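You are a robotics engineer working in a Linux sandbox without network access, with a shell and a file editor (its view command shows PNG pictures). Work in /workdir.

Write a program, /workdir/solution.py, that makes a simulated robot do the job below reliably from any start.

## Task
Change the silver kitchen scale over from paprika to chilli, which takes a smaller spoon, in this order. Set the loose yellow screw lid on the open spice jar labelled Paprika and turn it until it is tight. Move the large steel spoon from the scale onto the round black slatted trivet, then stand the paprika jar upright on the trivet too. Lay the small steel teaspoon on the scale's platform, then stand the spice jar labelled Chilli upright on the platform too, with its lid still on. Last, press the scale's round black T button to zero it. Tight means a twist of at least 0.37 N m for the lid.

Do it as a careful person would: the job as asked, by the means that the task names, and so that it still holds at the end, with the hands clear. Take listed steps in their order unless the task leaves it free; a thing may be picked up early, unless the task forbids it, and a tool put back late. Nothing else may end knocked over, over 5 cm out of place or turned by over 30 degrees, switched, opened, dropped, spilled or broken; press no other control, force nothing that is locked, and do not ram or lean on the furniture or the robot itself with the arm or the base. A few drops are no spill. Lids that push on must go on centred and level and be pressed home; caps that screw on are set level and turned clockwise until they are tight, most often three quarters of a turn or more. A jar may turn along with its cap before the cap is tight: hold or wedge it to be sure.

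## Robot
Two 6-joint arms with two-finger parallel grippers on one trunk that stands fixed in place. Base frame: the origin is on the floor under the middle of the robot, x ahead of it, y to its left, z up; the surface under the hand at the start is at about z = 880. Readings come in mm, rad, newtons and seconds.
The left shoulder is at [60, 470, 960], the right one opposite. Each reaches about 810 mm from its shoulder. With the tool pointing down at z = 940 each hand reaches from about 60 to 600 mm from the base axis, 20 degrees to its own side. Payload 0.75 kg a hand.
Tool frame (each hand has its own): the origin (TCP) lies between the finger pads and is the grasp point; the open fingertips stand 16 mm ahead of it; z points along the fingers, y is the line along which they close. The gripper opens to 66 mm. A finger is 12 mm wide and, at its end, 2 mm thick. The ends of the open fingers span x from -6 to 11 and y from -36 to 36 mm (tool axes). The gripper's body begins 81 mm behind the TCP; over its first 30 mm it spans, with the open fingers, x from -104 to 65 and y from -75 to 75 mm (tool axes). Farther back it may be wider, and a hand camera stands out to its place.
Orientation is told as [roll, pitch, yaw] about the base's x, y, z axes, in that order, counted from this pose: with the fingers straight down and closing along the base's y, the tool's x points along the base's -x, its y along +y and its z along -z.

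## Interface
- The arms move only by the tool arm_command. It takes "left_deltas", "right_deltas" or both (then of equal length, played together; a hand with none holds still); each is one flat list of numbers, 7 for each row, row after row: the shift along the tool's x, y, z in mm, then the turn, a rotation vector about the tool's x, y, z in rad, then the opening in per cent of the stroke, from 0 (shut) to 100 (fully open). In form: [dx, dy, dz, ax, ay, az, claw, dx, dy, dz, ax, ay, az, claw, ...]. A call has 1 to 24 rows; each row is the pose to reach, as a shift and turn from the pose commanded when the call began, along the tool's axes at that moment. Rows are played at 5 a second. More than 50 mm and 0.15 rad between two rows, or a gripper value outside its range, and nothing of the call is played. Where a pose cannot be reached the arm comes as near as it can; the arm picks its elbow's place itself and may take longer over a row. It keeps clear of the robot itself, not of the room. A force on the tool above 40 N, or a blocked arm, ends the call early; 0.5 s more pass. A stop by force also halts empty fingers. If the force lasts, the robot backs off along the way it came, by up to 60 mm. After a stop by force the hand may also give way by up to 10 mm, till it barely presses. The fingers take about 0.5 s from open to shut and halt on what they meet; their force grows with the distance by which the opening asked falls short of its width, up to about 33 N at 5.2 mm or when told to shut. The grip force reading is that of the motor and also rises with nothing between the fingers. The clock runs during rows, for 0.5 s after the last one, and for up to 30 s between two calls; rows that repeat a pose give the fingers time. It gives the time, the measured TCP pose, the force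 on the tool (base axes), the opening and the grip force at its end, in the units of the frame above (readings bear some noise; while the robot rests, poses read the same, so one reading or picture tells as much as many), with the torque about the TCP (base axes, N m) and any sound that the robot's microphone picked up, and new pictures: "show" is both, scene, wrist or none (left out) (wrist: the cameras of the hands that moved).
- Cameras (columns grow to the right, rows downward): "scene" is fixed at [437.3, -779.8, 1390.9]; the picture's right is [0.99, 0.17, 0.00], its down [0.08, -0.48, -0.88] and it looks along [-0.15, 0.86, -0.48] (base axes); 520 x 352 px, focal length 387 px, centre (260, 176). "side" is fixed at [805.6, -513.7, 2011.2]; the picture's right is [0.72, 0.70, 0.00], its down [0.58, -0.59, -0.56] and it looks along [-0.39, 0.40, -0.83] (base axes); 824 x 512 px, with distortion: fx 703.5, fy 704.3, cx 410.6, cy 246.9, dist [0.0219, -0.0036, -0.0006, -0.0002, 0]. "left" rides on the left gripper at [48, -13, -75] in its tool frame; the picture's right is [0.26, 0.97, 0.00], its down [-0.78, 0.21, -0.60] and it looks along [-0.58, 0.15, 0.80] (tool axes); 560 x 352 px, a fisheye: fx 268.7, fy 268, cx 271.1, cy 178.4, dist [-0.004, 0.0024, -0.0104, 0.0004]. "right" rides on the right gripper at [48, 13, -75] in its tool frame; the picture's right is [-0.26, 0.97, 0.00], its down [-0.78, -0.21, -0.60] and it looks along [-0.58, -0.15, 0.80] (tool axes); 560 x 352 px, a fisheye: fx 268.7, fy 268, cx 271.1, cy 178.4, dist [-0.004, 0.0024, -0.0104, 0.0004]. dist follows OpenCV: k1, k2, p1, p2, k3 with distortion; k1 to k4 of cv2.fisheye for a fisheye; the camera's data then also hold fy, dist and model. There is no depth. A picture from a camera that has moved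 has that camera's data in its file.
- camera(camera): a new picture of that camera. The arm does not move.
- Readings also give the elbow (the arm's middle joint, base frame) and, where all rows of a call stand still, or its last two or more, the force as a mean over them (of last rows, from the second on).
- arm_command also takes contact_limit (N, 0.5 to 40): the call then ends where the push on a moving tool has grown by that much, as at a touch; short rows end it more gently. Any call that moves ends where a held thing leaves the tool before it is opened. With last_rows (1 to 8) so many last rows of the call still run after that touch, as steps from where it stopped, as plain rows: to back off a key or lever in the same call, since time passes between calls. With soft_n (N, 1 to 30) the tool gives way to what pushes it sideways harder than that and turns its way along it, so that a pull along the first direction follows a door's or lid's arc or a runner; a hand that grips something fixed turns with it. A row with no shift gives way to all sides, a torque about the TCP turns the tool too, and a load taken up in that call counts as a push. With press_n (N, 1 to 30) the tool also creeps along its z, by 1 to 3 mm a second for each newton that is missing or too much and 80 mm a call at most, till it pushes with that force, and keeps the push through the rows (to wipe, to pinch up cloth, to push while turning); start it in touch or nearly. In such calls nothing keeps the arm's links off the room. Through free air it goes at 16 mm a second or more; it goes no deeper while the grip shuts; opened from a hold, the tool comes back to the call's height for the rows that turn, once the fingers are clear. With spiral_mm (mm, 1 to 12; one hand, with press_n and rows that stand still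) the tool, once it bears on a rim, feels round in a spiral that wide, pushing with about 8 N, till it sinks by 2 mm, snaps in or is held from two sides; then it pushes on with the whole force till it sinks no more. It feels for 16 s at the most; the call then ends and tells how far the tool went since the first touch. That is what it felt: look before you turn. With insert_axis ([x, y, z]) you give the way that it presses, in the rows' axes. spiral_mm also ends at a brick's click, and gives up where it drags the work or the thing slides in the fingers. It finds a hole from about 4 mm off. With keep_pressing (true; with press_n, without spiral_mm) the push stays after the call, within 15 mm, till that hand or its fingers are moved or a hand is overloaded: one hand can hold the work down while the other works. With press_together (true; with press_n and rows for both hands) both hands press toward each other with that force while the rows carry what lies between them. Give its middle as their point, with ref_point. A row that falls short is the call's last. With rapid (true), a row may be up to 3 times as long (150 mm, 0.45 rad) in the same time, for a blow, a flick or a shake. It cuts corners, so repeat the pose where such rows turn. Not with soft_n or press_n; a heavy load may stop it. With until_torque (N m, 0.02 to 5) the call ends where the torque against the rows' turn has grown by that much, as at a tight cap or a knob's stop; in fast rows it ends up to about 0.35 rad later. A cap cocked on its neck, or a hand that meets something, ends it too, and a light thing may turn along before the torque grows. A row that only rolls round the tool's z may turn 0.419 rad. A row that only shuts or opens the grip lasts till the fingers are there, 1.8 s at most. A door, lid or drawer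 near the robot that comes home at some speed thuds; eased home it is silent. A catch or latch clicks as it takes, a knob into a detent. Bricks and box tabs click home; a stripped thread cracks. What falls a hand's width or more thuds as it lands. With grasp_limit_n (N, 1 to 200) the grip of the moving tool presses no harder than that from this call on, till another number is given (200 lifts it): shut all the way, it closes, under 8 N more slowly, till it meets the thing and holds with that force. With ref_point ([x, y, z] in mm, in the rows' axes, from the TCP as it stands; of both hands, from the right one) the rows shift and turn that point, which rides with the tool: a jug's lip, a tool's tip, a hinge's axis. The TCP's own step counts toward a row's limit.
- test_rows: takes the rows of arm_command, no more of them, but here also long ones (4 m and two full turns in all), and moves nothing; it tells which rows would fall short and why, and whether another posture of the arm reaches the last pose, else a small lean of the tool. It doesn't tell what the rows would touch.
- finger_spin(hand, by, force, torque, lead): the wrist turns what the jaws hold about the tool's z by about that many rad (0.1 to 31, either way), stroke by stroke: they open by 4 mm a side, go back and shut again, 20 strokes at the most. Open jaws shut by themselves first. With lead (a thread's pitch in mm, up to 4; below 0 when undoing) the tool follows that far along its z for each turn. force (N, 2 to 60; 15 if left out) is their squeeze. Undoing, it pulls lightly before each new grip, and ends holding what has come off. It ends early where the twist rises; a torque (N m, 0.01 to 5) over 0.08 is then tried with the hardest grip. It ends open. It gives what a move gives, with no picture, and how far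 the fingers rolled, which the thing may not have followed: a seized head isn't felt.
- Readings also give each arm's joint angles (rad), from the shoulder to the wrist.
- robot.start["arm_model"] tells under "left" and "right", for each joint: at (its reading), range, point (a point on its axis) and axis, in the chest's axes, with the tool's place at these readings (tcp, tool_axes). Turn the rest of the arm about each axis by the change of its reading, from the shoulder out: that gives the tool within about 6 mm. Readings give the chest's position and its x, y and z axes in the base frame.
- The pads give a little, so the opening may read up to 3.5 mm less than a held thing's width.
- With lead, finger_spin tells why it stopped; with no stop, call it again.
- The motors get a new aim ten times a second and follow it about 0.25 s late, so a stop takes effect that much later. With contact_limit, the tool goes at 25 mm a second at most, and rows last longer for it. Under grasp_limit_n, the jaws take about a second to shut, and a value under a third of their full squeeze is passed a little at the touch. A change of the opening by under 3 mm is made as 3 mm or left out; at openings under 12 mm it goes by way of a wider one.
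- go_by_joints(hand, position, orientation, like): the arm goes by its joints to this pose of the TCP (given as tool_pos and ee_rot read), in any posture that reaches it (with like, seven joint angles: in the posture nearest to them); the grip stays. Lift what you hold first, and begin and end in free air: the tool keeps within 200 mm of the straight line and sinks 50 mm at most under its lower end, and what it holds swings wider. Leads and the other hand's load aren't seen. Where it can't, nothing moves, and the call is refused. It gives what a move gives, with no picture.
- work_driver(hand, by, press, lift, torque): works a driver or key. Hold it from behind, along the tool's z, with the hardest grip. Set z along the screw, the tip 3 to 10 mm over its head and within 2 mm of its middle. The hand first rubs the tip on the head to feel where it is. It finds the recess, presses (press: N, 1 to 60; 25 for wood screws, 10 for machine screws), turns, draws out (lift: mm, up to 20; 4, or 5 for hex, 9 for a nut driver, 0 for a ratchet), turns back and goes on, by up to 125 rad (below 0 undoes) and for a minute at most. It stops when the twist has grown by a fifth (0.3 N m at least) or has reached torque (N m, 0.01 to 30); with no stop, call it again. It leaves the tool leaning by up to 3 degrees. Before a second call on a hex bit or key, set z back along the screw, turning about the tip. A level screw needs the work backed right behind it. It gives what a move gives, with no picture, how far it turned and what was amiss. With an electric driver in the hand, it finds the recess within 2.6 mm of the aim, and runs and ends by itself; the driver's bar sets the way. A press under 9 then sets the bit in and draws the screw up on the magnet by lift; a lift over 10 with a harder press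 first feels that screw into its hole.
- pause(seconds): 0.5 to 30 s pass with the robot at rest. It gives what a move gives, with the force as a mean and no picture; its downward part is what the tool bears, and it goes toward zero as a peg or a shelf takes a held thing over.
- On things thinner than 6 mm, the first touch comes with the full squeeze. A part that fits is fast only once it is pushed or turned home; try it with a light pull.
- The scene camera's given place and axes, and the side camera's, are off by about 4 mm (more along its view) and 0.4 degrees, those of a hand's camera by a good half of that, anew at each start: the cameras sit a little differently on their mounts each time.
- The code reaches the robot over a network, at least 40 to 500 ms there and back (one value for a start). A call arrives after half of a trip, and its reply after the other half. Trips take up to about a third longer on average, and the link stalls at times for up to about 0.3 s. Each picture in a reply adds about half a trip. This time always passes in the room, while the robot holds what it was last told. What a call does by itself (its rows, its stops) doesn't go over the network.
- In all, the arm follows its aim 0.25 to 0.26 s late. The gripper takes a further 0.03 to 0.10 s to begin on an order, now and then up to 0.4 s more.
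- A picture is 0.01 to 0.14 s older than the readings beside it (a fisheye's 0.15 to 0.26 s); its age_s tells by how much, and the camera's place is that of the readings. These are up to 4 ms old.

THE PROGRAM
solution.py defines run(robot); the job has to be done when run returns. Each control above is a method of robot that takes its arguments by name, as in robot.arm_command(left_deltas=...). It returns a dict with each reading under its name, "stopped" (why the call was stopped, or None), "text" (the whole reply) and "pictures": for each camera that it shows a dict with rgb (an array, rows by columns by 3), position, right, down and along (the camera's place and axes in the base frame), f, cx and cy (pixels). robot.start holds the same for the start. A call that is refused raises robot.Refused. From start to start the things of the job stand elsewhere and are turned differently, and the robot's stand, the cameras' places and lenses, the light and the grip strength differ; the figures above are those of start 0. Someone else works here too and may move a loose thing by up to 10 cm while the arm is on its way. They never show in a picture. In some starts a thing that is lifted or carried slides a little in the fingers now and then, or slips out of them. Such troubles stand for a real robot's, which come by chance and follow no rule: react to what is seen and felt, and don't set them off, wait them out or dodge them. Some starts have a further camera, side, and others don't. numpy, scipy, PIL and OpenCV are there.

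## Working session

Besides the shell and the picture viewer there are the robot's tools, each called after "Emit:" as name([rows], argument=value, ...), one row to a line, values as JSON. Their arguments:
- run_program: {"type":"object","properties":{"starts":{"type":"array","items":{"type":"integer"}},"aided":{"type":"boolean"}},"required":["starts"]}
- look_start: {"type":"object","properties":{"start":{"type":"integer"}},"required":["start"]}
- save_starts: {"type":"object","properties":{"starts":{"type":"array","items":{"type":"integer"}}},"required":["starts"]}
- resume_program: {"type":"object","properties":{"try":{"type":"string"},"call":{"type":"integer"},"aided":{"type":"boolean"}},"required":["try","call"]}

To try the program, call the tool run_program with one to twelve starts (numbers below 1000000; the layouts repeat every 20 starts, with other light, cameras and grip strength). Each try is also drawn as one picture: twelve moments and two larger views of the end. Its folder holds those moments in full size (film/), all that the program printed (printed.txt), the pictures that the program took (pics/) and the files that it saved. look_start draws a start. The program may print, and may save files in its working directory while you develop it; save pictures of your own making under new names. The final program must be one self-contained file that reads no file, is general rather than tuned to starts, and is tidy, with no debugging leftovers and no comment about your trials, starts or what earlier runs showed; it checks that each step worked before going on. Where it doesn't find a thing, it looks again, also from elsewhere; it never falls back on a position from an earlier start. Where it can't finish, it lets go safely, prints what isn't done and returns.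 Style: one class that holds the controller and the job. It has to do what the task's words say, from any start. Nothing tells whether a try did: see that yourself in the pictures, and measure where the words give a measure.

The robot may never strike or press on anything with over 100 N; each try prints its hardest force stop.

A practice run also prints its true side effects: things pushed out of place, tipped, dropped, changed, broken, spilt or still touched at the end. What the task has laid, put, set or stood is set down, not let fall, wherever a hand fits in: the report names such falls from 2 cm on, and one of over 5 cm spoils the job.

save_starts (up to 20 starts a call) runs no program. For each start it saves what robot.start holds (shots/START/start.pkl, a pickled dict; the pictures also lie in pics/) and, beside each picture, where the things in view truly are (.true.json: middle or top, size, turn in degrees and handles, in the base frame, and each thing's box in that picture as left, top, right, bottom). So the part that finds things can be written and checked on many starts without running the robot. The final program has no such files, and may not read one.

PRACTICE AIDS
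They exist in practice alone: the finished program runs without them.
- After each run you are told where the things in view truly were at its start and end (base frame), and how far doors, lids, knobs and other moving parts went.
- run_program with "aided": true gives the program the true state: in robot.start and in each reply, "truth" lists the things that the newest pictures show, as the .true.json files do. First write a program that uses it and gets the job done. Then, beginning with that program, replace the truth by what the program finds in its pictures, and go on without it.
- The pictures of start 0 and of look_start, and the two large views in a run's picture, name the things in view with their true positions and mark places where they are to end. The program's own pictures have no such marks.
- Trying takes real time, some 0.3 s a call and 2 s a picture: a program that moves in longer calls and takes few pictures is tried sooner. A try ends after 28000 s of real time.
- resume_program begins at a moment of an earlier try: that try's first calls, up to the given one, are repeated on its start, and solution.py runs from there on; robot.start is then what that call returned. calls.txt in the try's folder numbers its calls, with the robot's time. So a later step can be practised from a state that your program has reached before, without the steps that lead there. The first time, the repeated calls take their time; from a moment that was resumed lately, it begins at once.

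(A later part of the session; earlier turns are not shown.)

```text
swing left [ 430.  230. 1100.] err [2.99 0.21 4.2 ] [-0.1  -0.06  0.29]
swing right [ 430. -230. 1100.] err [-0.9   1.04  2.4 ] [ 0.1  -0.06  0.  ]
map 3.776619763
248 [-0.41  0.15 -0.34] [-0.03  0.02  0.02]
295 [-0.56 -0.4   0.18] [-0.02  0.02 -0.15]
247 [ 0.35 -0.23  0.44] [-0.01  0.03 -0.09]
273 [ 0.18 -0.01  1.  ] [ 0.   -0.03 -0.  ]
245 [-0.21  0.5  -0.23] [ 0.03 -0.    0.03]
166 [0.45 0.07 0.23] [0.11 0.03 0.06]
102 [ 0.37 -0.26  0.05] [-0.04 -0.07  0.04]
150 [ 0.16  0.13 -0.64] [-0.04 -0.05  0.06]
190 [-0.11  0.22 -0.07] [ 0.07 -0.06 -0.02]
210 [-0.22 -0.17 -1.01] [0.1  0.04 0.02]
[ 46.6   -9.81 -71.92] 0.9880952380952381 [ 0.1  -0.34  0.48 -0.97  0.3  -2.54  0.07 -0.03 -0.07] [0.03 0.19 0.09] [-0.04  0.12  0.04] -1.3108060234490237
[ 44.25  11.37 -75.21] 0.9761904761904762 [-1.54 -0.19 -0.14  5.77 -0.8  -0.07 -0.22 -0.01  0.01] [ 0.01 -0.03  0.1 ] [ 0.02 -0.06 -0.  ] -2.203358197101586
swing left [ 330.  330. 1100.] err [-0.16 -0.72 -1.85] [-0.01  0.03 -0.04]
swing right [ 300. -330. 1100.] err [ 2.85 -0.31 -1.18] [ 0.22 -0.18  0.1 ]
swing left [ 241.  238. 1030.] err [-2.54  0.61 -2.6 ] [ 0.01 -0.02 -0.01]
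settled 1 [ 0.54 -0.3  -0.07]
  look 10 left tea 124 [ 0.09 -0.27  0.25] [0.   0.01 0.03]
swing left [ 408.  248. 1035.] err [-0.29  0.14  3.14] [-0.01  0.06 -0.06]
settled 1 [ 0.5  -0.36  0.23]
  look 11 left spoon 60 [-0.15  0.36  0.03] [ 0.04 -0.05  0.05]
swing left [ 430.  143. 1040.] err [ 1.19 -0.13  1.24] [0.09 0.1  0.15]
settled 3 [ 0.5   0.18 -1.47]
  look 12 left jar 86 [-0.93  0.68 -0.38] [-0.    0.04 -0.01]
swing left [ 280.   70. 1030.] err [-1.06  2.44 -1.24] [ 0.15 -0.45 -0.15]
settled 2 [-0.47 -0.65  0.14]
  look 13 left lid 143 [-0.07  0.9  -0.05] [-0.05 -0.04 -0.01]
swing left [ 300.  330. 1100.] err [-1.55 -2.65 -3.8 ] [-0.17  0.31  0.18]
settled 3 [1.09 0.05 0.92]
  look 14 left home 145 [ 0.39 -0.73  0.2 ] [-0.05  0.   -0.04]
swing right [ 303. -264. 1030.] err [ 1.11 -0.38 -2.73] [-0.31  0.07  0.1 ]
settled 3 [-0.71 -0.82  1.56]
  look 15 right trivet 119 [-0.34  0.45  0.34] [-0.04 -0.02  0.08]
swing right [ 258.  -35. 1030.] err [-1.78 -0.18  0.94] [-0.52 -0.03 -0.26]
settled 3 [ 0.23 -0.38 -1.1 ]
  look 16 right chilli 86 [-0.14 -0.46  1.  ] [-0.04 -0.02 -0.06]

start 104: the program ran to its end; ended at 58 s after 43 calls; force stops 0; side effects: none; picture: runs/005_start104/film.png
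truly, at the start (base frame, mm): spice jar middle [409.0, 171.0, 948.0], turned 63.0 degrees; spoon middle [430.0, 250.0, 907.0], turned 0.0 degrees; trivet middle [348.0, -258.0, 889.0], turned -98.0 degrees; teaspoon middle [244.0, 213.0, 887.0], turned -94.0 degrees; kitchen scale pan top [438.0, 200.0, 898.0], turned -90.0 degrees; spice jar middle [389.0, 72.0, 930.0], turned -164.0 degrees; kitchen scale tare button middle [334.0, 145.0, 899.0], slid to -0.0 (shut 0.0, open 2.0); lid middle [389.0, 72.0, 974.0], turned -164.0 degrees; lid middle [280.0, 70.0, 889.0], turned -90.0 degrees; kitchen scale middle [420.0, 200.0, 889.0], turned -90.0 degrees; cherry stone middle [544.0, 425.0, 887.0], turned 4.0 degrees; cherry stone middle [554.0, 418.0, 887.0], turned -168.0 degrees; cherry stone middle [544.0, 436.0, 887.0], turned -43.0 degrees; cherry stone middle [554.0, 431.0, 887.0], turned 145.0 degrees; cherry stone middle [543.0, 448.0, 887.0], turned -90.0 degrees; steel stone dish middle [555.0, 440.0, 895.0], turned -90.0 degrees
truly, at the end (base frame, mm): spice jar middle [409.0, 171.0, 948.0], turned 63.0 degrees; spoon middle [430.0, 250.0, 907.0], turned 0.0 degrees; trivet middle [348.0, -258.0, 889.0], turned -98.0 degrees; teaspoon middle [244.0, 213.0, 887.0], turned -94.0 degrees; kitchen scale pan top [438.0, 200.0, 898.0], turned -90.0 degrees; spice jar middle [389.0, 72.0, 930.0], turned -164.0 degrees; kitchen scale tare button middle [334.0, 145.0, 899.0], slid to -0.0 (shut 0.0, open 2.0); lid middle [389.0, 72.0, 974.0], turned -164.0 degrees; lid middle [280.0, 70.0, 889.0], turned -90.0 degrees; kitchen scale middle [420.0, 200.0, 889.0], turned -90.0 degrees; cherry stone middle [544.0, 425.0, 887.0], turned 4.0 degrees; pitted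 cherry middle [707.0, 44.0, 916.0], turned -142.0 degrees; cherry stone middle [544.0, 436.0, 887.0], turned -43.0 degrees; cherry stone middle [554.0, 418.0, 887.0], turned -168.0 degrees; cherry stone middle [543.0, 448.0, 887.0], turned -90.0 degrees; cherry stone middle [554.0, 431.0, 887.0], turned 145.0 degrees
truly, parts that move: kitchen scale tare button slides from 0 (shut) to 2 (open) mm: -0 at the start, -0 to -0 on the way, -0 at the end
t [ 260.  120. 1090.] err [0.2 3.5 2.9] [ 0.07 -0.25  0.49]
swing right [ 250. -280. 1120.] err [-1.42  2.11 -0.1 ] [ 0.23  0.1  -0.02]
swing left [ 340.  330. 1120.] err [ 1.5  -1.17 -1.5 ] [-0.2   0.65  0.09]
swing right [ 340. -330. 1120.] err [ 0.67 -2.41 -1.4 ] [ 0.32  0.3  -0.26]
swing left [ 430.  230. 1100.] err [0.14 1.14 1.8 ] [ 0.1   0.06 -0.29]
swing right [ 430. -230. 1100.] err [-0.51 -1.64  1.7 ] [-0.06 -0.1   0.11]
map 4.630006192
222 [-0.42  0.06 -0.6 ] [ 0.01 -0.03 -0.05]
288 [-0.58 -0.19  0.39] [ 0.07  0.   -0.03]
206 [ 0.93 -1.12  1.04] [-0.15 -0.03 -0.09]
304 [ 0.03 -0.32  0.47] [0.05 0.05 0.02]
225 [-0.36  1.3  -1.03] [0.23 0.02 0.02]
234 [0.61 0.39 0.33] [-0.05 -0.03 -0.01]
60 [ 0.12  0.24 -0.16] [-0.2  -0.06 -0.07]
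142 [-0.11 -0.05 -0.33] [ 0.02 -0.02  0.1 ]
155 [-0.27 -0.07  0.57] [ 0.06 -0.1   0.2 ]
250 [ 0.05 -0.22 -0.97] [-0.02  0.03 -0.07]
[ 44.81 -12.84 -73.28] 1.0 [-0.54 -0.41  0.4   3.01 -0.74 -0.87  0.08  0.1   0.05] [0.02 0.15 0.03] [-0.11 -0.12  0.01] -1.5514145354511426
[ 44.09  13.91 -74.08] 0.8333333333333334 [-0.92  0.06  0.    1.42  1.07 -1.56 -0.2   0.05  0.04] [0.19 0.06 0.02] [-0.16 -0.05 -0.02] -0.9638205609799056
swing left [ 330.  330. 1100.] err [-1.71 -2.12 -2.82] [-0.28  0.32  0.09]
swing right [ 300. -330. 1100.] err [ 1.31  0.85 -0.4 ] [-0.04  0.18  0.08]
swing left [ 244.  213. 1030.] err [ 1.69 -0.76 -0.67] [ 0.31 -0.4   0.1 ]
settled 1 [ 0.8  -0.29 -0.23]
  look 10 left tea 93 [ 0.03  0.01 -0.05] [ 0.09 -0.05 -0.01]
swing left [ 430.  250. 1035.] err [-0.61  0.4   2.69] [-0.28 -0.02 -0.01]
settled 2 [-0.11  0.1   0.4 ]
  look 11 left spoon 71 [-0.16  0.07  0.12] [ 0.04 -0.02  0.05]
swing left [ 409.  171. 1040.] err [ 1.12  0.77 -1.25] [0.43 0.08 0.05]
settled 3 [-0.9   0.26 -1.71]
  look 12 left jar 82 [-0.44  0.25 -0.08] [0.01 0.08 0.05]
swing left [ 280.   70. 1030.] err [-3.24  1.34 -1.09] [ 0.09 -0.19  0.05]
settled 3 [ 0.62 -0.11 -1.03]
  look 13 left lid 130 [ 0.1   0.47 -0.44] [ 0.11 -0.06  0.03]
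swing left [ 300.  330. 1100.] err [ 0.62 -1.13 -3.51] [-0.31  0.32  0.03]
settled 2 [0.13 0.48 0.13]
  look 14 left home 137 [ 0.17 -0.39 -0.06] [-0.23  0.06 -0.05]
swing right [ 348. -258. 1030.] err [ 1.7   0.2  -0.98] [-0.1  -0.08  0.11]
settled 2 [ 0.1  -0.17 -0.95]
  look 15 right trivet 115 [-0.36  0.15  0.28] [-0.04 -0.05  0.04]
swing right [ 389.   72. 1030.] err [-1.53  0.02  3.37] [-0.27 -0.43  0.2 ]
settled 3 [-0.71 -1.22  8.77]
  look 16 right chilli 45 [-0.7  -0.77  0.07] [0.04 0.   0.04]

start 105: the program ran to its end; ended at 56 s after 40 calls; force stops 0; side effects: none; picture: runs/005_start105/film.png
truly, at the start (base frame, mm): spice jar middle [362.0, 177.0, 948.0], turned -35.0 degrees; spoon middle [487.0, 194.0, 907.0], turned 93.0 degrees; trivet middle [283.0, -200.0, 889.0], turned -20.0 degrees; teaspoon middle [253.0, 174.0, 887.0], turned -111.0 degrees; kitchen scale pan top [438.0, 200.0, 898.0], turned -90.0 degrees; spice jar middle [295.0, -13.0, 930.0], turned 112.0 degrees; kitchen scale tare button middle [334.0, 145.0, 899.0], slid to -0.0 (shut 0.0, open 2.0); lid middle [295.0, -13.0, 974.0], turned 112.0 degrees; kitchen scale middle [420.0, 200.0, 889.0], turned -90.0 degrees; lid middle [280.0, 70.0, 889.0], turned -90.0 degrees; steel stone dish middle [555.0, 440.0, 895.0], turned -90.0 degrees; pitted cherry middle [664.0, 7.0, 916.0], turned 8.0 degrees; pitted cherry middle [670.0, -16.0, 916.0], turned 37.0 degrees; pitted cherry middle [665.0, 34.0, 916.0], turned 70.0 degrees; pitted cherry middle [682.0, 56.0, 916.0], turned -13.0 degrees
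truly, at the end (base frame, mm): spice jar middle [362.0, 177.0, 948.0], turned -35.0 degrees; spoon middle [487.0, 194.0, 907.0], turned 93.0 degrees; trivet middle [283.0, -200.0, 889.0], turned -20.0 degrees; teaspoon middle [253.0, 174.0, 887.0], turned -111.0 degrees; kitchen scale pan top [438.0, 200.0, 898.0], turned -90.0 degrees; spice jar middle [295.0, -13.0, 930.0], turned 112.0 degrees; kitchen scale tare button middle [334.0, 145.0, 899.0], slid to -0.0 (shut 0.0, open 2.0); lid middle [295.0, -13.0, 974.0], turned 112.0 degrees; lid middle [280.0, 70.0, 889.0], turned -90.0 degrees; kitchen scale middle [420.0, 200.0, 889.0], turned -90.0 degrees; steel stone dish middle [555.0, 440.0, 895.0], turned -90.0 degrees; pitted cherry middle [664.0, 7.0, 916.0], turned 8.0 degrees; pitted cherry middle [665.0, 34.0, 916.0], turned 70.0 degrees; pitted cherry middle [670.0, -16.0, 916.0], turned 37.0 degrees; pitted cherry middle [682.0, 56.0, 916.0], turned -13.0 degrees; pitted cherry middle [687.0, 30.0, 916.0], turned -64.0 degrees
truly, parts that move: kitchen scale tare button slides from 0 (shut) to 2 (open) mm: -0 at the start, -0 to -0 on the way, -0 at the end
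1090.] err [-2.6   0.42  0.4 ] [ 0.21 -0.15  0.09]
swing right [ 250. -280. 1120.] err [ 0.61  2.69 -1.5 ] [ 0.51 -0.01  0.13]
swing left [ 340.  330. 1120.] err [ 1.35 -0.51 -2.09] [-0.22  0.52 -0.4 ]
swing right [ 340. -330. 1120.] err [-0.91 -0.71 -2.21] [0.24 0.09 0.1 ]
swing left [ 430.  230. 1100.] err [0.62 0.63 1.4 ] [-0.1  -0.06 -0.  ]
swing right [ 430. -230. 1100.] err [ 1.48 -1.22  2.5 ] [ 0.39  0.1  -0.11]
map 3.6648287539999997
194 [-0.37 -0.54  0.25] [0.05 0.01 0.02]
203 [-0.09 -0.12  0.09] [-0.08  0.01 -0.08]
185 [ 0.14 -0.18 -0.05] [-0.13  0.02 -0.06]
231 [ 0.01 -0.23  0.41] [ 0.04 -0.04 -0.02]
183 [ 0.24  0.35 -0.56] [ 0.18  0.   -0.  ]
151 [ 0.13  0.37 -0.04] [ 0.01 -0.04  0.1 ]
84 [0.08 0.25 0.03] [-0.13 -0.06 -0.04]
122 [-0.04  0.12 -0.1 ] [0.04 0.08 0.05]
134 [-0.08  0.1   0.31] [ 0.05 -0.06  0.06]
177 [-0.01 -0.12 -0.45] [ 0.05 -0.06 -0.05]
[ 47.92 -11.   -73.9 ] 1.0 [-0.72 -0.53  0.75  1.56  0.93 -2.94  0.16  0.07 -0.01] [ 0.1  -0.16 -0.01] [-0.13 -0.    0.04] -0.19544455875041888
[ 46.38  12.1  -76.39] 1.0 [ 0.2   0.19 -0.08  0.79 -0.32  2.16 -0.12 -0.01  0.05] [-0.01  0.11  0.05] [ 0.03 -0.1   0.03] -0.7772423893594992
swing left [ 330.  330. 1100.] err [ 0.1  -1.05 -0.88] [-0.25  0.28 -0.13]
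swing right [ 300. -330. 1100.] err [-1.24  0.18 -0.56] [-0.22  0.02 -0.21]
swing left [ 253.  174. 1030.] err [ 1.5   0.38 -0.24] [ 0.19 -0.53  0.03]
settled 3 [ 0.21 -0.85 -0.76]
  look 10 left tea 132 [ 0.17  0.01 -0.19] [ 0.1  -0.1   0.03]
swing left [ 487.  194. 1035.] err [-1.   -0.73  1.5 ] [-0.1  -0.17  0.03]
settled 3 [ 0.1  -0.44 -1.75]
  look 11 left spoon 77 [-0.13  0.47  0.38] [ 0.08  0.08 -0.09]
swing left [ 362.  177. 1040.] err [ 1.42  0.69 -2.11] [ 0.46  0.56 -0.08]
settled 2 [-0.58  0.02 -0.14]
  look 12 left jar 93 [-0.2   0.22 -0.15] [-0.01  0.05 -0.01]
swing left [ 280.   70. 1030.] err [-1.98  1.34 -0.22] [-0.01 -0.23 -0.18]
settled 1 [-0.47  0.52 -0.19]
  look 13 left lid 127 [ 0.11  0.17 -0.39] [ 0.08 -0.08 -0.08]
swing left [ 300.  330. 1100.] err [-0.17 -2.18 -3.18] [-0.2   0.1  -0.07]
settled 2 [-0.58  0.18 -0.38]
  look 14 left home 128 [-0.2  -0.67  0.3 ] [-0.1   0.02  0.04]
swing right [ 283. -200. 1030.] err [-0.98 -1.23  0.06] [-0.43 -0.03  0.05]
settled 1 [ 0.73 -0.03  0.07]
  look 15 right trivet 144 [-0.29  0.05  0.24] [-0.04  0.05  0.01]
swing right [ 295.  -13. 1030.] err [ 0.22 -1.53  2.19] [-0.16  0.13 -0.23]
settled 1 [ 0.02  0.36 -0.81]
  look 16 right chilli 66 [-0.02 -0.51 -0.07] [-0.01 -0.09 -0.04]

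start 106: the program ran to its end; ended at 61 s after 42 calls; force stops 0; side effects: none; picture: runs/005_start106/film.png
truly, at the start (base frame, mm): spice jar middle [417.0, 188.0, 948.0], turned -62.0 degrees; spoon middle [422.0, 282.0, 907.0], turned -167.0 degrees; trivet middle [280.0, -186.0, 889.0], turned -89.0 degrees; teaspoon middle [267.0, 312.0, 887.0], turned 99.0 degrees; kitchen scale pan top [438.0, 250.0, 898.0], turned -90.0 degrees; spice jar middle [428.0, 14.0, 930.0], turned 17.0 degrees; kitchen scale tare button middle [334.0, 195.0, 899.0], slid to -0.0 (shut 0.0, open 2.0); lid middle [280.0, 120.0, 889.0], turned -90.0 degrees; kitchen scale middle [420.0, 250.0, 889.0], turned -90.0 degrees; lid middle [428.0, 14.0, 974.0], turned 17.0 degrees; beef short rib middle [456.0, -667.0, 907.0], turned 10.0 degrees; beef short rib middle [470.0, -750.0, 907.0], turned 12.0 degrees; white enamel dish middle [470.0, -750.0, 902.0], turned -78.0 degrees; lime middle [664.0, -421.0, 925.0], turned -90.0 degrees; parsley bunch middle [700.0, -641.0, 1077.0], turned -90.0 degrees; lime middle [650.0, -344.0, 924.0], turned -87.0 degrees
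truly, at the end (base frame, mm): spice jar middle [417.0, 188.0, 948.0], turned -62.0 degrees; spoon middle [422.0, 282.0, 907.0], turned -167.0 degrees; trivet middle [280.0, -186.0, 889.0], turned -89.0 degrees; teaspoon middle [267.0, 312.0, 887.0], turned 99.0 degrees; kitchen scale pan top [438.0, 250.0, 898.0], turned -90.0 degrees; spice jar middle [428.0, 14.0, 930.0], turned 17.0 degrees; kitchen scale tare button middle [334.0, 195.0, 899.0], slid to -0.0 (shut 0.0, open 2.0); lid middle [428.0, 14.0, 974.0], turned 17.0 degrees; lid middle [280.0, 120.0, 889.0], turned -90.0 degrees; kitchen scale middle [420.0, 250.0, 889.0], turned -90.0 degrees; pitted cherry middle [707.0, 94.0, 916.0], turned -142.0 degrees; pitted cherry middle [718.0, 69.0, 917.0], turned -120.0 degrees; pitted cherry middle [712.0, 120.0, 916.0], turned -104.0 degrees; black pan middle [784.0, -24.0, 954.0], turned -52.0 degrees; pitted cherry middle [739.0, 93.0, 916.0], turned 165.0 degrees; pitted cherry middle [736.0, 121.0, 916.0], turned 141.0 degrees
truly, parts that move: kitchen scale tare button slides from 0 (shut) to 2 (open) mm: -0 at the start, -0 to -0 on the way, -0 at the end
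0.26]
swing left [ 260.  120. 1090.] err [ 1.9 -0.4  0.3] [0.43 0.16 0.6 ]
swing right [ 250. -280. 1120.] err [1.62 1.22 0.3 ] [ 0.11 -0.13  0.16]
swing left [ 340.  330. 1120.] err [-0.11 -0.78 -1.91] [-0.55  0.1  -0.07]
swing right [ 340. -330. 1120.] err [-0.21  0.47 -0.61] [0.16 0.54 0.29]
swing left [ 430.  230. 1100.] err [0.19 0.83 0.9 ] [-0.1   0.4  -0.12]
swing right [ 430. -230. 1100.] err [ 0.73 -0.65  1.6 ] [-0.09 -0.15 -0.29]
map 3.540968962
253 [-0.27  0.22  0.12] [ 0.    0.08 -0.02]
88 [-0.25  0.31 -0.12] [-0.1   0.01 -0.02]
243 [-0.25 -0.59 -0.01] [-0.03 -0.   -0.06]
212 [-0.02  0.49  0.57] [ 0.13 -0.03 -0.06]
218 [ 0.47  0.06 -0.31] [ 0.11 -0.05  0.01]
192 [ 0.21 -0.13 -0.08] [-0.06  0.03  0.03]
105 [-0.14 -0.12 -0.15] [-0.04 -0.08 -0.05]
94 [-0.22 -0.22 -0.17] [0.01 0.05 0.03]
200 [ 0.19 -0.03  0.41] [ 0.07 -0.01  0.14]
195 [ 0.29  0.01 -0.21] [0.01 0.07 0.01]
[ 46.87 -13.93 -72.31] 1.0 [ 0.52  0.15  0.02 -2.3   1.76  0.27  0.07  0.01 -0.02] [ 0.09 -0.16 -0.01] [-0.12  0.01 -0.  ] 0.42328381623018246
[ 44.86  13.32 -76.54] 1.0 [ 0.58  0.42 -0.8  -0.23 -0.1   2.39 -0.07 -0.08  0.04] [ 0.27  0.31 -0.03] [-0.08 -0.11  0.03] -0.13482603992969955
swing left [ 330.  330. 1100.] err [ 0.11 -1.   -1.21] [-0.11 -0.05 -0.04]
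swing right [ 300. -330. 1100.] err [-0.55 -0.01 -1.43] [0.03 0.14 0.22]
swing left [ 267.  312. 1030.] err [-0.45  2.33  0.96] [-0.11 -0.15 -0.08]
settled 3 [ 0.6  -0.68  0.66]
  look 10 left tea 94 [ 0.04 -0.31  0.11] [-0.02  0.03  0.02]
swing left [ 422.  282. 1035.] err [-0.76 -3.05  0.68] [-0.04  0.26 -0.14]
settled 1 [0.69 0.22 0.04]
  look 11 left spoon 64 [0.23 0.01 0.04] [ 0.02 -0.09  0.08]
swing left [ 417.  188. 1040.] err [1.99 1.81 1.37] [ 0.36 -0.22  0.41]
settled 1 [ 0.5  -0.67 -0.3 ]
  look 12 left jar 93 [-0.14  0.7   0.24] [-0.04 -0.01 -0.01]
swing left [ 280.  120. 1030.] err [ 1.25  0.25 -0.48] [ 0.33 -0.26  0.14]
settled 1 [ 0.16 -0.04 -0.41]
  look 13 left lid 128 [ 0.53  0.06 -0.04] [0.01 0.03 0.03]
swing left [ 300.  330. 1100.] err [-3.    0.07 -0.88] [-0.57  0.25 -0.12]
settled 3 [ 1.02 -0.46  1.44]
  look 14 left home 137 [-0.85 -0.42 -0.2 ] [-0.02 -0.06  0.04]
swing right [ 280. -186. 1030.] err [ 1.27  0.43 -1.11] [-0.18 -0.16 -0.26]
settled 3 [ 0.37  0.71 -0.62]
  look 15 right trivet 141 [-0.21  0.07  0.25] [ 0.06 -0.02  0.03]
swing right [ 428.   14. 1030.] err [-0.44 -2.39  2.98] [-0.05 -0.15 -0.06]
settled 3 [-0.48  0.29  1.46]
  look 16 right chilli 45 [-0.54 -0.31  0.03] [ 0.09  0.08 -0.05]

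start 107: the program ran to its end; ended at 53 s after 36 calls; force stops 0; side effects: none; picture: runs/005_start107/film.png
truly, at the start (base frame, mm): spice jar middle [379.0, 209.0, 948.0], turned 153.0 degrees; spoon middle [408.0, 277.0, 907.0], turned -1.0 degrees; trivet middle [326.0, -109.0, 889.0], turned -5.0 degrees; teaspoon middle [230.0, 260.0, 887.0], turned -87.0 degrees; kitchen scale pan top [438.0, 250.0, 898.0], turned -90.0 degrees; spice jar middle [407.0, 67.0, 930.0], turned 10.0 degrees; kitchen scale tare button middle [334.0, 195.0, 899.0], slid to -0.0 (shut 0.0, open 2.0); kitchen scale middle [420.0, 250.0, 889.0], turned -90.0 degrees; lid middle [407.0, 67.0, 974.0], turned 10.0 degrees; cherry stone middle [544.0, 475.0, 887.0], turned 4.0 degrees; cherry stone middle [544.0, 486.0, 887.0], turned -43.0 degrees; lid middle [280.0, 120.0, 889.0], turned -90.0 degrees; steel stone dish middle [555.0, 490.0, 895.0], turned -90.0 degrees; beef short rib middle [456.0, -667.0, 907.0], turned 10.0 degrees; beef short rib middle [470.0, -750.0, 907.0], turned 12.0 degrees; white enamel dish middle [470.0, -750.0, 902.0], turned -78.0 degrees
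truly, at the end (base frame, mm): spice jar middle [379.0, 209.0, 948.0], turned 153.0 degrees; spoon middle [408.0, 277.0, 907.0], turned -1.0 degrees; trivet middle [326.0, -109.0, 889.0], turned -5.0 degrees; teaspoon middle [230.0, 260.0, 887.0], turned -87.0 degrees; kitchen scale pan top [438.0, 250.0, 898.0], turned -90.0 degrees; spice jar middle [407.0, 67.0, 930.0], turned 10.0 degrees; kitchen scale tare button middle [334.0, 195.0, 899.0], slid to -0.0 (shut 0.0, open 2.0); lid middle [407.0, 67.0, 974.0], turned 10.0 degrees; kitchen scale middle [420.0, 250.0, 889.0], turned -90.0 degrees; lid middle [280.0, 120.0, 889.0], turned -90.0 degrees; cherry stone middle [544.0, 475.0, 887.0], turned 4.0 degrees; cherry stone middle [544.0, 486.0, 887.0], turned -43.0 degrees; steel stone dish middle [555.0, 490.0, 895.0], turned -90.0 degrees; pitted cherry middle [670.0, 34.0, 916.0], turned 37.0 degrees; pitted cherry middle [664.0, 57.0, 916.0], turned 9.0 degrees; pitted cherry middle [665.0, 85.0, 916.0], turned 70.0 degrees
truly, parts that move: kitchen scale tare button slides from 0 (shut) to 2 (open) mm: -0 at the start, -0 to -0 on the way, -0 at the end
31 -0.06] [-0.04 -0.05 -0.04]
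69 [ 0.13  0.12 -0.66] [ 0.01 -0.01 -0.03]
140 [ 0.15 -0.21 -0.05] [ 0.04 -0.02 -0.  ]
102 [ 0.02 -0.12 -0.48] [ 0.06 -0.03  0.05]
185 [ 0.27 -0.49  0.22] [-0.04 -0.02  0.03]
[ 44.81 -10.75 -71.26] 1.0 [-0.59 -0.36  0.09  0.51  0.19  1.88  0.03  0.08 -0.  ] [ 0.16  0.08 -0.01] [ 0.19  0.21 -0.03] -0.12870017683292176
[ 44.19  11.28 -73.38] 1.0 [ 0.66 -0.2   0.38 -0.45 -2.69  2.42  0.07  0.07 -0.02] [0.55 0.46 0.02] [ 0.01 -0.29  0.03] -0.4970203783430738
swing left [ 330.  330. 1100.] err [-0.46  0.99 -2.33] [ 0.04  0.15 -0.35]
swing right [ 300. -330. 1100.] err [ 0.33 -0.09 -1.79] [0.11 0.23 0.2 ]
swing left [ 230.  260. 1030.] err [ 0.79  0.33 -1.23] [ 0.45 -0.29  0.19]
settled 2 [-0.11 -0.29  0.08]
  look 10 left tea 98 [ 0.18 -0.26 -0.  ] [ 0.02 -0.02  0.05]
swing left [ 408.  277. 1035.] err [0.53 0.17 1.  ] [-0.4   0.21  0.02]
settled 2 [ 0.23 -0.52  0.19]
  look 11 left spoon 50 [-0.04 -0.04 -0.44] [ 0.   -0.    0.01]
swing left [ 379.  209. 1040.] err [-0.8  -0.23  0.51] [ 0.27 -0.1   0.27]
settled 0 [-0.8  -0.23  0.51]
  look 12 left jar 78 [-0.21 -0.02 -0.21] [ 0.01 -0.   -0.02]
swing left [ 280.  120. 1030.] err [ 1.11 -0.32 -0.12] [ 0.21 -0.07 -0.21]
settled 2 [-0.29 -0.23  0.28]
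  look 13 left lid 120 [0.08 0.23 0.43] [-0.04  0.12  0.03]
swing left [ 300.  330. 1100.] err [ 0.14  0.83 -1.11] [-0.38  0.41 -0.15]
settled 3 [-0.27 -0.15  1.46]
  look 14 left home 125 [-0.45 -0.17 -0.07] [ 0.11 -0.01  0.09]
swing right [ 326. -109. 1030.] err [-0.55 -1.4   1.06] [-0.25 -0.08 -0.21]
settled 2 [ 0.23  0.21 -0.01]
  look 15 right trivet 154 [-0.02 -0.14  0.03] [-0.09 -0.01 -0.02]
unreachable right [ 407.   67. 1030.]
swing right [ 407.   67. 1030.] err [ -80.82 -176.11    0.07] [-15.96  19.65 -36.53]
Traceback (most recent call last):
  File "solution.py", line 600, in run
    experiment(s)
    ~~~~~~~~~~^^^
  File "solution.py", line 631, in experiment
    goto(R,at_height(chilli,1030),natural(R,chilli),25,'chilli')
    ~~~~^^^^^^^^^^^^^^^^^^^^^^^^^^^^^^^^^^^^^^^^^^^^^^^^^^^^^^^^
  File "solution.py", line 621, in goto
    s.tag=tag;P=s.P(p,yaw,lean);s.swing(**{a.hand:P});n=len(s.log);s.settle(a,*P,tries=3);print('settled',len(s.log)-n,s.pose(a)[0]-P[0]);s.look(a)
                                                                   ~~~~~~~~^^^^^^^^^^^^^^
  File "solution.py", line 465, in settle
    raise RuntimeError("a pose is out of the %s arm's reach" % arm.hand)
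RuntimeError: a pose is out of the right arm's reach

start 108: the program ran to its end; ended at 69 s after 39 calls; force stops 0; side effects: none; picture: runs/005_start108/film.png
truly, at the start (base frame, mm): spice jar middle [365.0, 201.0, 948.0], turned 76.0 degrees; spoon middle [421.0, 290.0, 907.0], turned -161.0 degrees; trivet middle [291.0, -241.0, 889.0], turned 74.0 degrees; teaspoon middle [254.0, 346.0, 887.0], turned 70.0 degrees; kitchen scale pan top [438.0, 250.0, 898.0], turned -90.0 degrees; spice jar middle [302.0, -30.0, 930.0], turned 71.0 degrees; kitchen scale tare button middle [334.0, 195.0, 899.0], slid to -0.0 (shut 0.0, open 2.0); lid middle [302.0, -30.0, 974.0], turned 71.0 degrees; lid middle [280.0, 120.0, 889.0], turned -90.0 degrees; kitchen scale middle [420.0, 250.0, 889.0], turned -90.0 degrees; cherry stone middle [544.0, 475.0, 887.0], turned 4.0 degrees; cherry stone middle [554.0, 468.0, 887.0], turned -168.0 degrees; cherry stone middle [544.0, 486.0, 887.0], turned -43.0 degrees; cherry stone middle [554.0, 481.0, 887.0], turned 145.0 degrees; cherry stone middle [543.0, 498.0, 887.0], turned -90.0 degrees; steel stone dish middle [555.0, 490.0, 895.0], turned -90.0 degrees
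truly, at the end (base frame, mm): spice jar middle [365.0, 201.0, 948.0], turned 76.0 degrees; spoon middle [421.0, 290.0, 907.0], turned -161.0 degrees; trivet middle [291.0, -241.0, 889.0], turned 74.0 degrees; teaspoon middle [254.0, 346.0, 887.0], turned 70.0 degrees; kitchen scale pan top [438.0, 250.0, 898.0], turned -90.0 degrees; spice jar middle [302.0, -30.0, 930.0], turned 71.0 degrees; kitchen scale tare button middle [334.0, 195.0, 899.0], slid to -0.0 (shut 0.0, open 2.0); lid middle [302.0, -30.0, 974.0], turned 71.0 degrees; lid middle [280.0, 120.0, 889.0], turned -90.0 degrees; kitchen scale middle [420.0, 250.0, 889.0], turned -90.0 degrees; cherry stone middle [544.0, 475.0, 887.0], turned 4.0 degrees; cherry stone middle [554.0, 468.0, 887.0], turned -168.0 degrees; cherry stone middle [544.0, 486.0, 887.0], turned -43.0 degrees; cherry stone middle [543.0, 498.0, 887.0], turned -90.0 degrees; cherry stone middle [554.0, 481.0, 887.0], turned 145.0 degrees; steel stone dish middle [555.0, 490.0, 895.0], turned -90.0 degrees
truly, parts that move: kitchen scale tare button slides from 0 (shut) to 2 (open) mm: -0 at the start, -0 to -0 on the way, -0 at the end
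r [-0.71 -0.88 -1.2 ] [ 0.14 -0.2   0.09]
swing right [ 250. -280. 1120.] err [-0.89  0.68  0.9 ] [ 0.46 -0.01  0.07]
swing left [ 340.  330. 1120.] err [ 0.01  1.22 -0.69] [-0.2   0.47 -0.39]
swing right [ 340. -330. 1120.] err [ 0.42 -0.78 -1.2 ] [ 0.09  0.51 -0.01]
swing left [ 430.  230. 1100.] err [-0.67 -1.49  2.4 ] [ 0.06 -0.1   0.29]
swing right [ 430. -230. 1100.] err [-0.52 -1.87  1.7 ] [-0.06 -0.1   0.  ]
map 3.9947606639999997
166 [-0.58  0.03 -0.37] [ 0.1   0.05 -0.  ]
220 [ 0.12 -0.15 -0.2 ] [-0.13 -0.07  0.03]
213 [0.37 0.19 0.52] [-0.07  0.04  0.05]
231 [-0.06 -0.33 -0.46] [-0.16 -0.08 -0.01]
222 [ 0.3  -0.52  0.88] [-0.09 -0.04 -0.02]
163 [-0.27  0.79 -0.25] [ 0.04  0.04 -0.06]
105 [-0.34  0.56 -0.85] [-0.04 -0.06 -0.04]
128 [0.06 0.33 0.05] [ 0.2  -0.07  0.04]
158 [ 0.25 -0.64 -0.22] [0.03 0.13 0.04]
196 [ 0.14 -0.25  0.85] [-0.05 -0.06 -0.03]
[ 46.13 -14.28 -72.26] 1.0 [-0.29 -0.54  0.3   1.01 -0.93  1.81  0.11  0.07  0.04] [ 0.27  0.15 -0.06] [ 0.17 -0.16 -0.03] -0.3504002217670004
[ 47.6   13.36 -75.08] 0.9761904761904762 [ 0.59  0.35  0.16 -1.38 -0.76  2.49 -0.09 -0.1  -0.06] [0.11 0.26 0.04] [ 0.32 -0.32  0.04] -0.056828821030834004
swing left [ 330.  330. 1100.] err [ 0.88 -0.1  -2.02] [ 0.    0.26 -0.16]
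swing right [ 300. -330. 1100.] err [ 0.58  1.3  -2.19] [ 0.3   0.06 -0.21]
swing left [ 254.  346. 1030.] err [0.43 1.48 0.43] [-0.06 -0.25  0.29]
settled 3 [-0.57  1.08 -0.28]
  look 10 left tea 93 [-0.12 -0.28  0.12] [-0.    0.04 -0.04]
swing left [ 421.  290. 1035.] err [ 1.47 -1.12  2.33] [-0.03  0.11 -0.11]
settled 1 [ 0.78  0.07 -0.47]
  look 11 left spoon 68 [-0.02  0.14 -0.41] [-0.02  0.09  0.05]
swing left [ 365.  201. 1040.] err [ 0.42  1.17 -0.35] [-0.1  -0.36  0.15]
settled 1 [-0.59 -0.03 -0.66]
  look 12 left jar 106 [-0.24 -0.01  0.39] [-0.03 -0.1  -0.  ]
swing left [ 280.  120. 1030.] err [1.43 0.07 0.69] [-0.21 -0.33  0.43]
settled 3 [-0.17  0.66  0.7 ]
  look 13 left lid 143 [ 0.38 -0.36  0.89] [-0.12 -0.01  0.01]
swing left [ 300.  330. 1100.] err [ 0.11 -0.83 -1.6 ] [-0.24  0.29  0.02]
settled 2 [ 0.11  0.07 -0.1 ]
  look 14 left home 140 [-0.19  0.54 -0.  ] [ 0.03 -0.06 -0.04]
swing right [ 291. -241. 1030.] err [-0.24 -0.55  0.07] [0.02 0.03 0.05]
settled 0 [-0.24 -0.55  0.07]
  look 15 right trivet 141 [0.15 0.32 0.18] [-0.09 -0.02 -0.05]
swing right [ 302.  -30. 1030.] err [-0.87  0.43 -2.61] [-0.41 -0.28 -0.06]
settled 2 [ 0.27 -0.69 -0.04]
  look 16 right chilli 106 [ 0.1  -0.69 -0.31] [-0.12 -0.05 -0.03]

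start 110: the program ran to its end; ended at 59 s after 41 calls; force stops 0; side effects: none; picture: runs/005_start110/film.png
truly, at the start (base frame, mm): spice jar middle [473.0, 197.0, 948.0], turned 86.0 degrees; spoon middle [471.0, 266.0, 907.0], turned 175.0 degrees; trivet middle [386.0, -241.0, 889.0], turned -71.0 degrees; teaspoon middle [291.0, 238.0, 887.0], turned -76.0 degrees; kitchen scale pan top [488.0, 200.0, 898.0], turned -90.0 degrees; spice jar middle [350.0, -59.0, 930.0], turned 111.0 degrees; kitchen scale tare button middle [384.0, 145.0, 899.0], slid to -0.0 (shut 0.0, open 2.0); lid middle [350.0, -59.0, 974.0], turned 111.0 degrees; lid middle [330.0, 70.0, 889.0], turned -90.0 degrees; kitchen scale middle [470.0, 200.0, 889.0], turned -90.0 degrees; cherry stone middle [594.0, 424.0, 887.0], turned 4.0 degrees; cherry stone middle [604.0, 418.0, 887.0], turned -168.0 degrees; cherry stone middle [594.0, 436.0, 887.0], turned -43.0 degrees; cherry stone middle [604.0, 431.0, 887.0], turned 145.0 degrees; cherry stone middle [593.0, 448.0, 887.0], turned -90.0 degrees; steel stone dish middle [605.0, 440.0, 895.0], turned -90.0 degrees
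truly, at the end (base frame, mm): spice jar middle [473.0, 197.0, 948.0], turned 86.0 degrees; spoon middle [471.0, 266.0, 907.0], turned 175.0 degrees; trivet middle [386.0, -241.0, 889.0], turned -71.0 degrees; teaspoon middle [291.0, 238.0, 887.0], turned -76.0 degrees; kitchen scale pan top [488.0, 200.0, 898.0], turned -90.0 degrees; spice jar middle [350.0, -59.0, 930.0], turned 111.0 degrees; kitchen scale tare button middle [384.0, 145.0, 899.0], slid to -0.0 (shut 0.0, open 2.0); lid middle [350.0, -59.0, 974.0], turned 111.0 degrees; lid middle [330.0, 70.0, 889.0], turned -90.0 degrees; kitchen scale middle [470.0, 200.0, 889.0], turned -90.0 degrees; cherry stone middle [594.0, 424.0, 887.0], turned 4.0 degrees; cherry stone middle [594.0, 436.0, 887.0], turned -43.0 degrees; cherry stone middle [604.0, 418.0, 887.0], turned -168.0 degrees; cherry stone middle [593.0, 448.0, 887.0], turned -90.0 degrees; cherry stone middle [604.0, 431.0, 887.0], turned 145.0 degrees; steel stone dish middle [605.0, 440.0, 895.0], turned -90.0 degrees
truly, parts that move: kitchen scale tare button slides from 0 (shut) to 2 (open) mm: -0 at the start, -0 to -0 on the way, -0 at the end
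60.  120. 1090.] err [-1.1   1.71  3.3 ] [-0.17  0.03 -0.08]
swing right [ 250. -280. 1120.] err [-0.21  0.1  -2.1 ] [ 0.4  -0.02 -0.03]
swing left [ 340.  330. 1120.] err [ 0.38 -1.46 -3.  ] [-0.03  0.17 -0.1 ]
swing right [ 340. -330. 1120.] err [-1.34 -0.3  -0.4 ] [ 0.43  0.26 -0.14]
swing left [ 430.  230. 1100.] err [-0.1   0.65  2.7 ] [-0.11  0.2  -0.23]
swing right [ 430. -230. 1100.] err [ 0.26 -0.94  0.7 ] [ 0.06  0.1  -0.23]
map 3.6779912510000004
174 [-0.4   0.12 -0.1 ] [ 0.04 -0.03 -0.05]
128 [-0.26 -0.5  -0.06] [0.01 0.08 0.04]
171 [0.51 0.   0.54] [-0.08  0.02 -0.02]
124 [-0.21 -0.1   0.14] [-0.03 -0.11 -0.06]
182 [0.19 0.16 0.79] [-0.1   0.01 -0.  ]
116 [ 0.15  0.59 -0.1 ] [ 0.04 -0.07  0.03]
87 [-0.03  0.06 -0.51] [0.04 0.03 0.02]
33 [-0.05  0.04 -0.08] [ 0.01  0.02 -0.01]
143 [-0.26 -0.21 -0.75] [0.01 0.04 0.04]
78 [ 0.36 -0.17 -0.02] [ 0.01  0.04 -0.01]
[ 47.23 -12.56 -76.8 ] 1.0 [-1.46 -0.92  0.84  2.2   1.53 -0.77  0.19  0.13  0.05] [-0.14  0.19 -0.02] [ 0.25 -0.    0.01] -0.18624231063499594
[ 48.34  12.2  -75.85] 0.9642857142857143 [-0.13  0.2  -0.07  2.57 -1.7   0.19 -0.12 -0.01  0.04] [0.35 0.03 0.06] [-0.03 -0.2   0.  ] -1.033103359870543
swing left [ 330.  330. 1100.] err [ 0.45 -1.48 -1.53] [-0.03  0.05  0.08]
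swing right [ 300. -330. 1100.] err [ 0.53  0.46 -0.33] [-0.07 -0.09  0.03]
swing left [ 291.  238. 1030.] err [1.39 1.26 0.24] [ 0.22 -0.09  0.05]
settled 3 [-0.84 -0.72 -1.33]
  look 10 left tea 123 [ 0.01 -0.31  0.47] [-0.06 -0.03 -0.03]
swing left [ 471.  266. 1035.] err [-0.99 -0.94  1.36] [-0.19  0.09  0.18]
settled 1 [-0.3  -0.25  0.07]
  look 11 left spoon 54 [-0.58  0.18 -0.17] [0.05 0.02 0.07]
swing left [ 473.  197. 1040.] err [-0.08 -0.25  0.72] [0.16 0.01 0.23]
settled 0 [-0.08 -0.25  0.72]
  look 12 left jar 61 [-1.35  0.76 -0.38] [ 0.07 -0.01  0.01]
swing left [ 330.   70. 1030.] err [ 0.55 -0.51 -4.06] [ 0.45  0.15 -0.11]
settled 2 [-0.07 -0.19  0.55]
  look 13 left lid 126 [0.22 0.67 0.66] [-0.12  0.01  0.02]
swing left [ 300.  330. 1100.] err [-0.22  0.1  -0.96] [-0.62 -0.07  0.07]
settled 2 [0.66 0.55 0.12]
  look 14 left home 119 [ 0.44 -0.18 -0.23] [-0.05 -0.09 -0.02]
swing right [ 386. -241. 1030.] err [-0.49 -2.62  0.27] [ 0.09  0.13 -0.12]
settled 3 [ 0.64  1.18 -0.02]
  look 15 right trivet 42 [-0.08  0.34  0.34] [-0.02  0.01  0.09]
swing right [ 350.  -59. 1030.] err [ 0.44  0.7  -0.94] [-0.66 -0.19 -0.03]
settled 3 [0.24 0.48 1.24]
  look 16 right chilli 75 [-0.51 -0.89  0.8 ] [-0.06 -0.06 -0.04]

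start 111: the program ran to its end; ended at 27 s after 18 calls; force stops 0; side effects: none; picture: runs/005_start111/film.png
truly, at the start (base frame, mm): spice jar middle [414.0, 113.0, 948.0], turned 44.0 degrees; spoon middle [520.0, 151.0, 907.0], turned 114.0 degrees; trivet middle [375.0, -212.0, 889.0], turned -109.0 degrees; teaspoon middle [303.0, 199.0, 887.0], turned -114.0 degrees; kitchen scale pan top [488.0, 150.0, 898.0], turned -90.0 degrees; spice jar middle [436.0, -46.0, 930.0], turned 86.0 degrees; kitchen scale tare button middle [384.0, 95.0, 899.0], slid to -0.0 (shut 0.0, open 2.0); lid middle [436.0, -46.0, 974.0], turned 86.0 degrees; lid middle [330.0, 20.0, 889.0], turned -90.0 degrees; kitchen scale middle [470.0, 150.0, 889.0], turned -90.0 degrees; cherry stone middle [594.0, 386.0, 887.0], turned -43.0 degrees; cherry stone middle [593.0, 398.0, 887.0], turned -90.0 degrees; steel stone dish middle [605.0, 390.0, 895.0], turned -90.0 degrees; cherry stone middle [616.0, 398.0, 887.0], turned -121.0 degrees
truly, at the end (base frame, mm): spice jar middle [414.0, 113.0, 948.0], turned 44.0 degrees; spoon middle [520.0, 151.0, 907.0], turned 114.0 degrees; trivet middle [375.0, -212.0, 889.0], turned -109.0 degrees; teaspoon middle [303.0, 199.0, 887.0], turned -114.0 degrees; kitchen scale pan top [488.0, 150.0, 898.0], turned -90.0 degrees; spice jar middle [436.0, -46.0, 930.0], turned 86.0 degrees; kitchen scale tare button middle [384.0, 95.0, 899.0], slid to -0.0 (shut 0.0, open 2.0); kitchen scale middle [470.0, 150.0, 889.0], turned -90.0 degrees; lid middle [330.0, 20.0, 889.0], turned -90.0 degrees; lid middle [436.0, -46.0, 974.0], turned 86.0 degrees; cherry stone middle [594.0, 386.0, 887.0], turned -43.0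 degrees; cherry stone middle [593.0, 398.0, 887.0], turned -90.0 degrees; steel stone dish middle [605.0, 390.0, 895.0], turned -90.0 degrees; cherry stone middle [616.0, 398.0, 887.0], turned -121.0 degrees; lime middle [700.0, -445.0, 924.0], turned -87.0 degrees
truly, parts that move: kitchen scale tare button slides from 0 (shut) to 2 (open) mm: -0 at the start, -0 to -0 on the way, -0 at the end
swing left [ 250.  280. 1120.] err [-1.39  0.7   0.8 ] [-0.   -0.02 -0.11]
swing right [ 250. -120. 1090.] err [-1.11 -1.1   1.5 ] [ 0.19 -0.08 -0.09]
swing left [ 260.  120. 1090.] err [2.  1.5 0.3] [-0.26 -0.48  0.32]
swing right [ 250. -280. 1120.] err [-0.52 -0.29  0.1 ] [0.17 0.1  0.27]
swing left [ 340.  330. 1120.] err [-0.95  0.48 -2.38] [-0.29  0.55  0.1 ]
swing right [ 340. -330. 1120.] err [ 0.61 -0.89 -2.4 ] [0.47 0.37 0.16]
swing left [ 430.  230. 1100.] err [ 0.52 -0.76  2.8 ] [0.04 0.16 0.11]
swing right [ 430. -230. 1100.] err [0.12 0.33 2.4 ] [-0.34 -0.13 -0.23]
map 3.7684569519999997
238 [-0.11 -0.    0.31] [ 0.01 -0.01  0.04]
260 [0.04 0.21 0.06] [-0.05 -0.01 -0.02]
255 [-0.19 -0.56  0.12] [ 0.01 -0.04 -0.07]
212 [ 0.31  0.05 -0.17] [-0.04 -0.03 -0.06]
251 [ 0.46  0.35 -0.08] [ 0.06  0.08 -0.04]
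190 [-0.31  0.48 -0.48] [ 0.02  0.01 -0.03]
119 [-0.2  -0.13 -0.35] [-0.05 -0.06 -0.05]
109 [-0.19 -0.35  0.2 ] [0.06 0.03 0.03]
209 [ 0.05 -0.1  -0.01] [ 0.05 -0.04  0.15]
183 [0.15 0.05 0.53] [-0.07  0.01  0.08]
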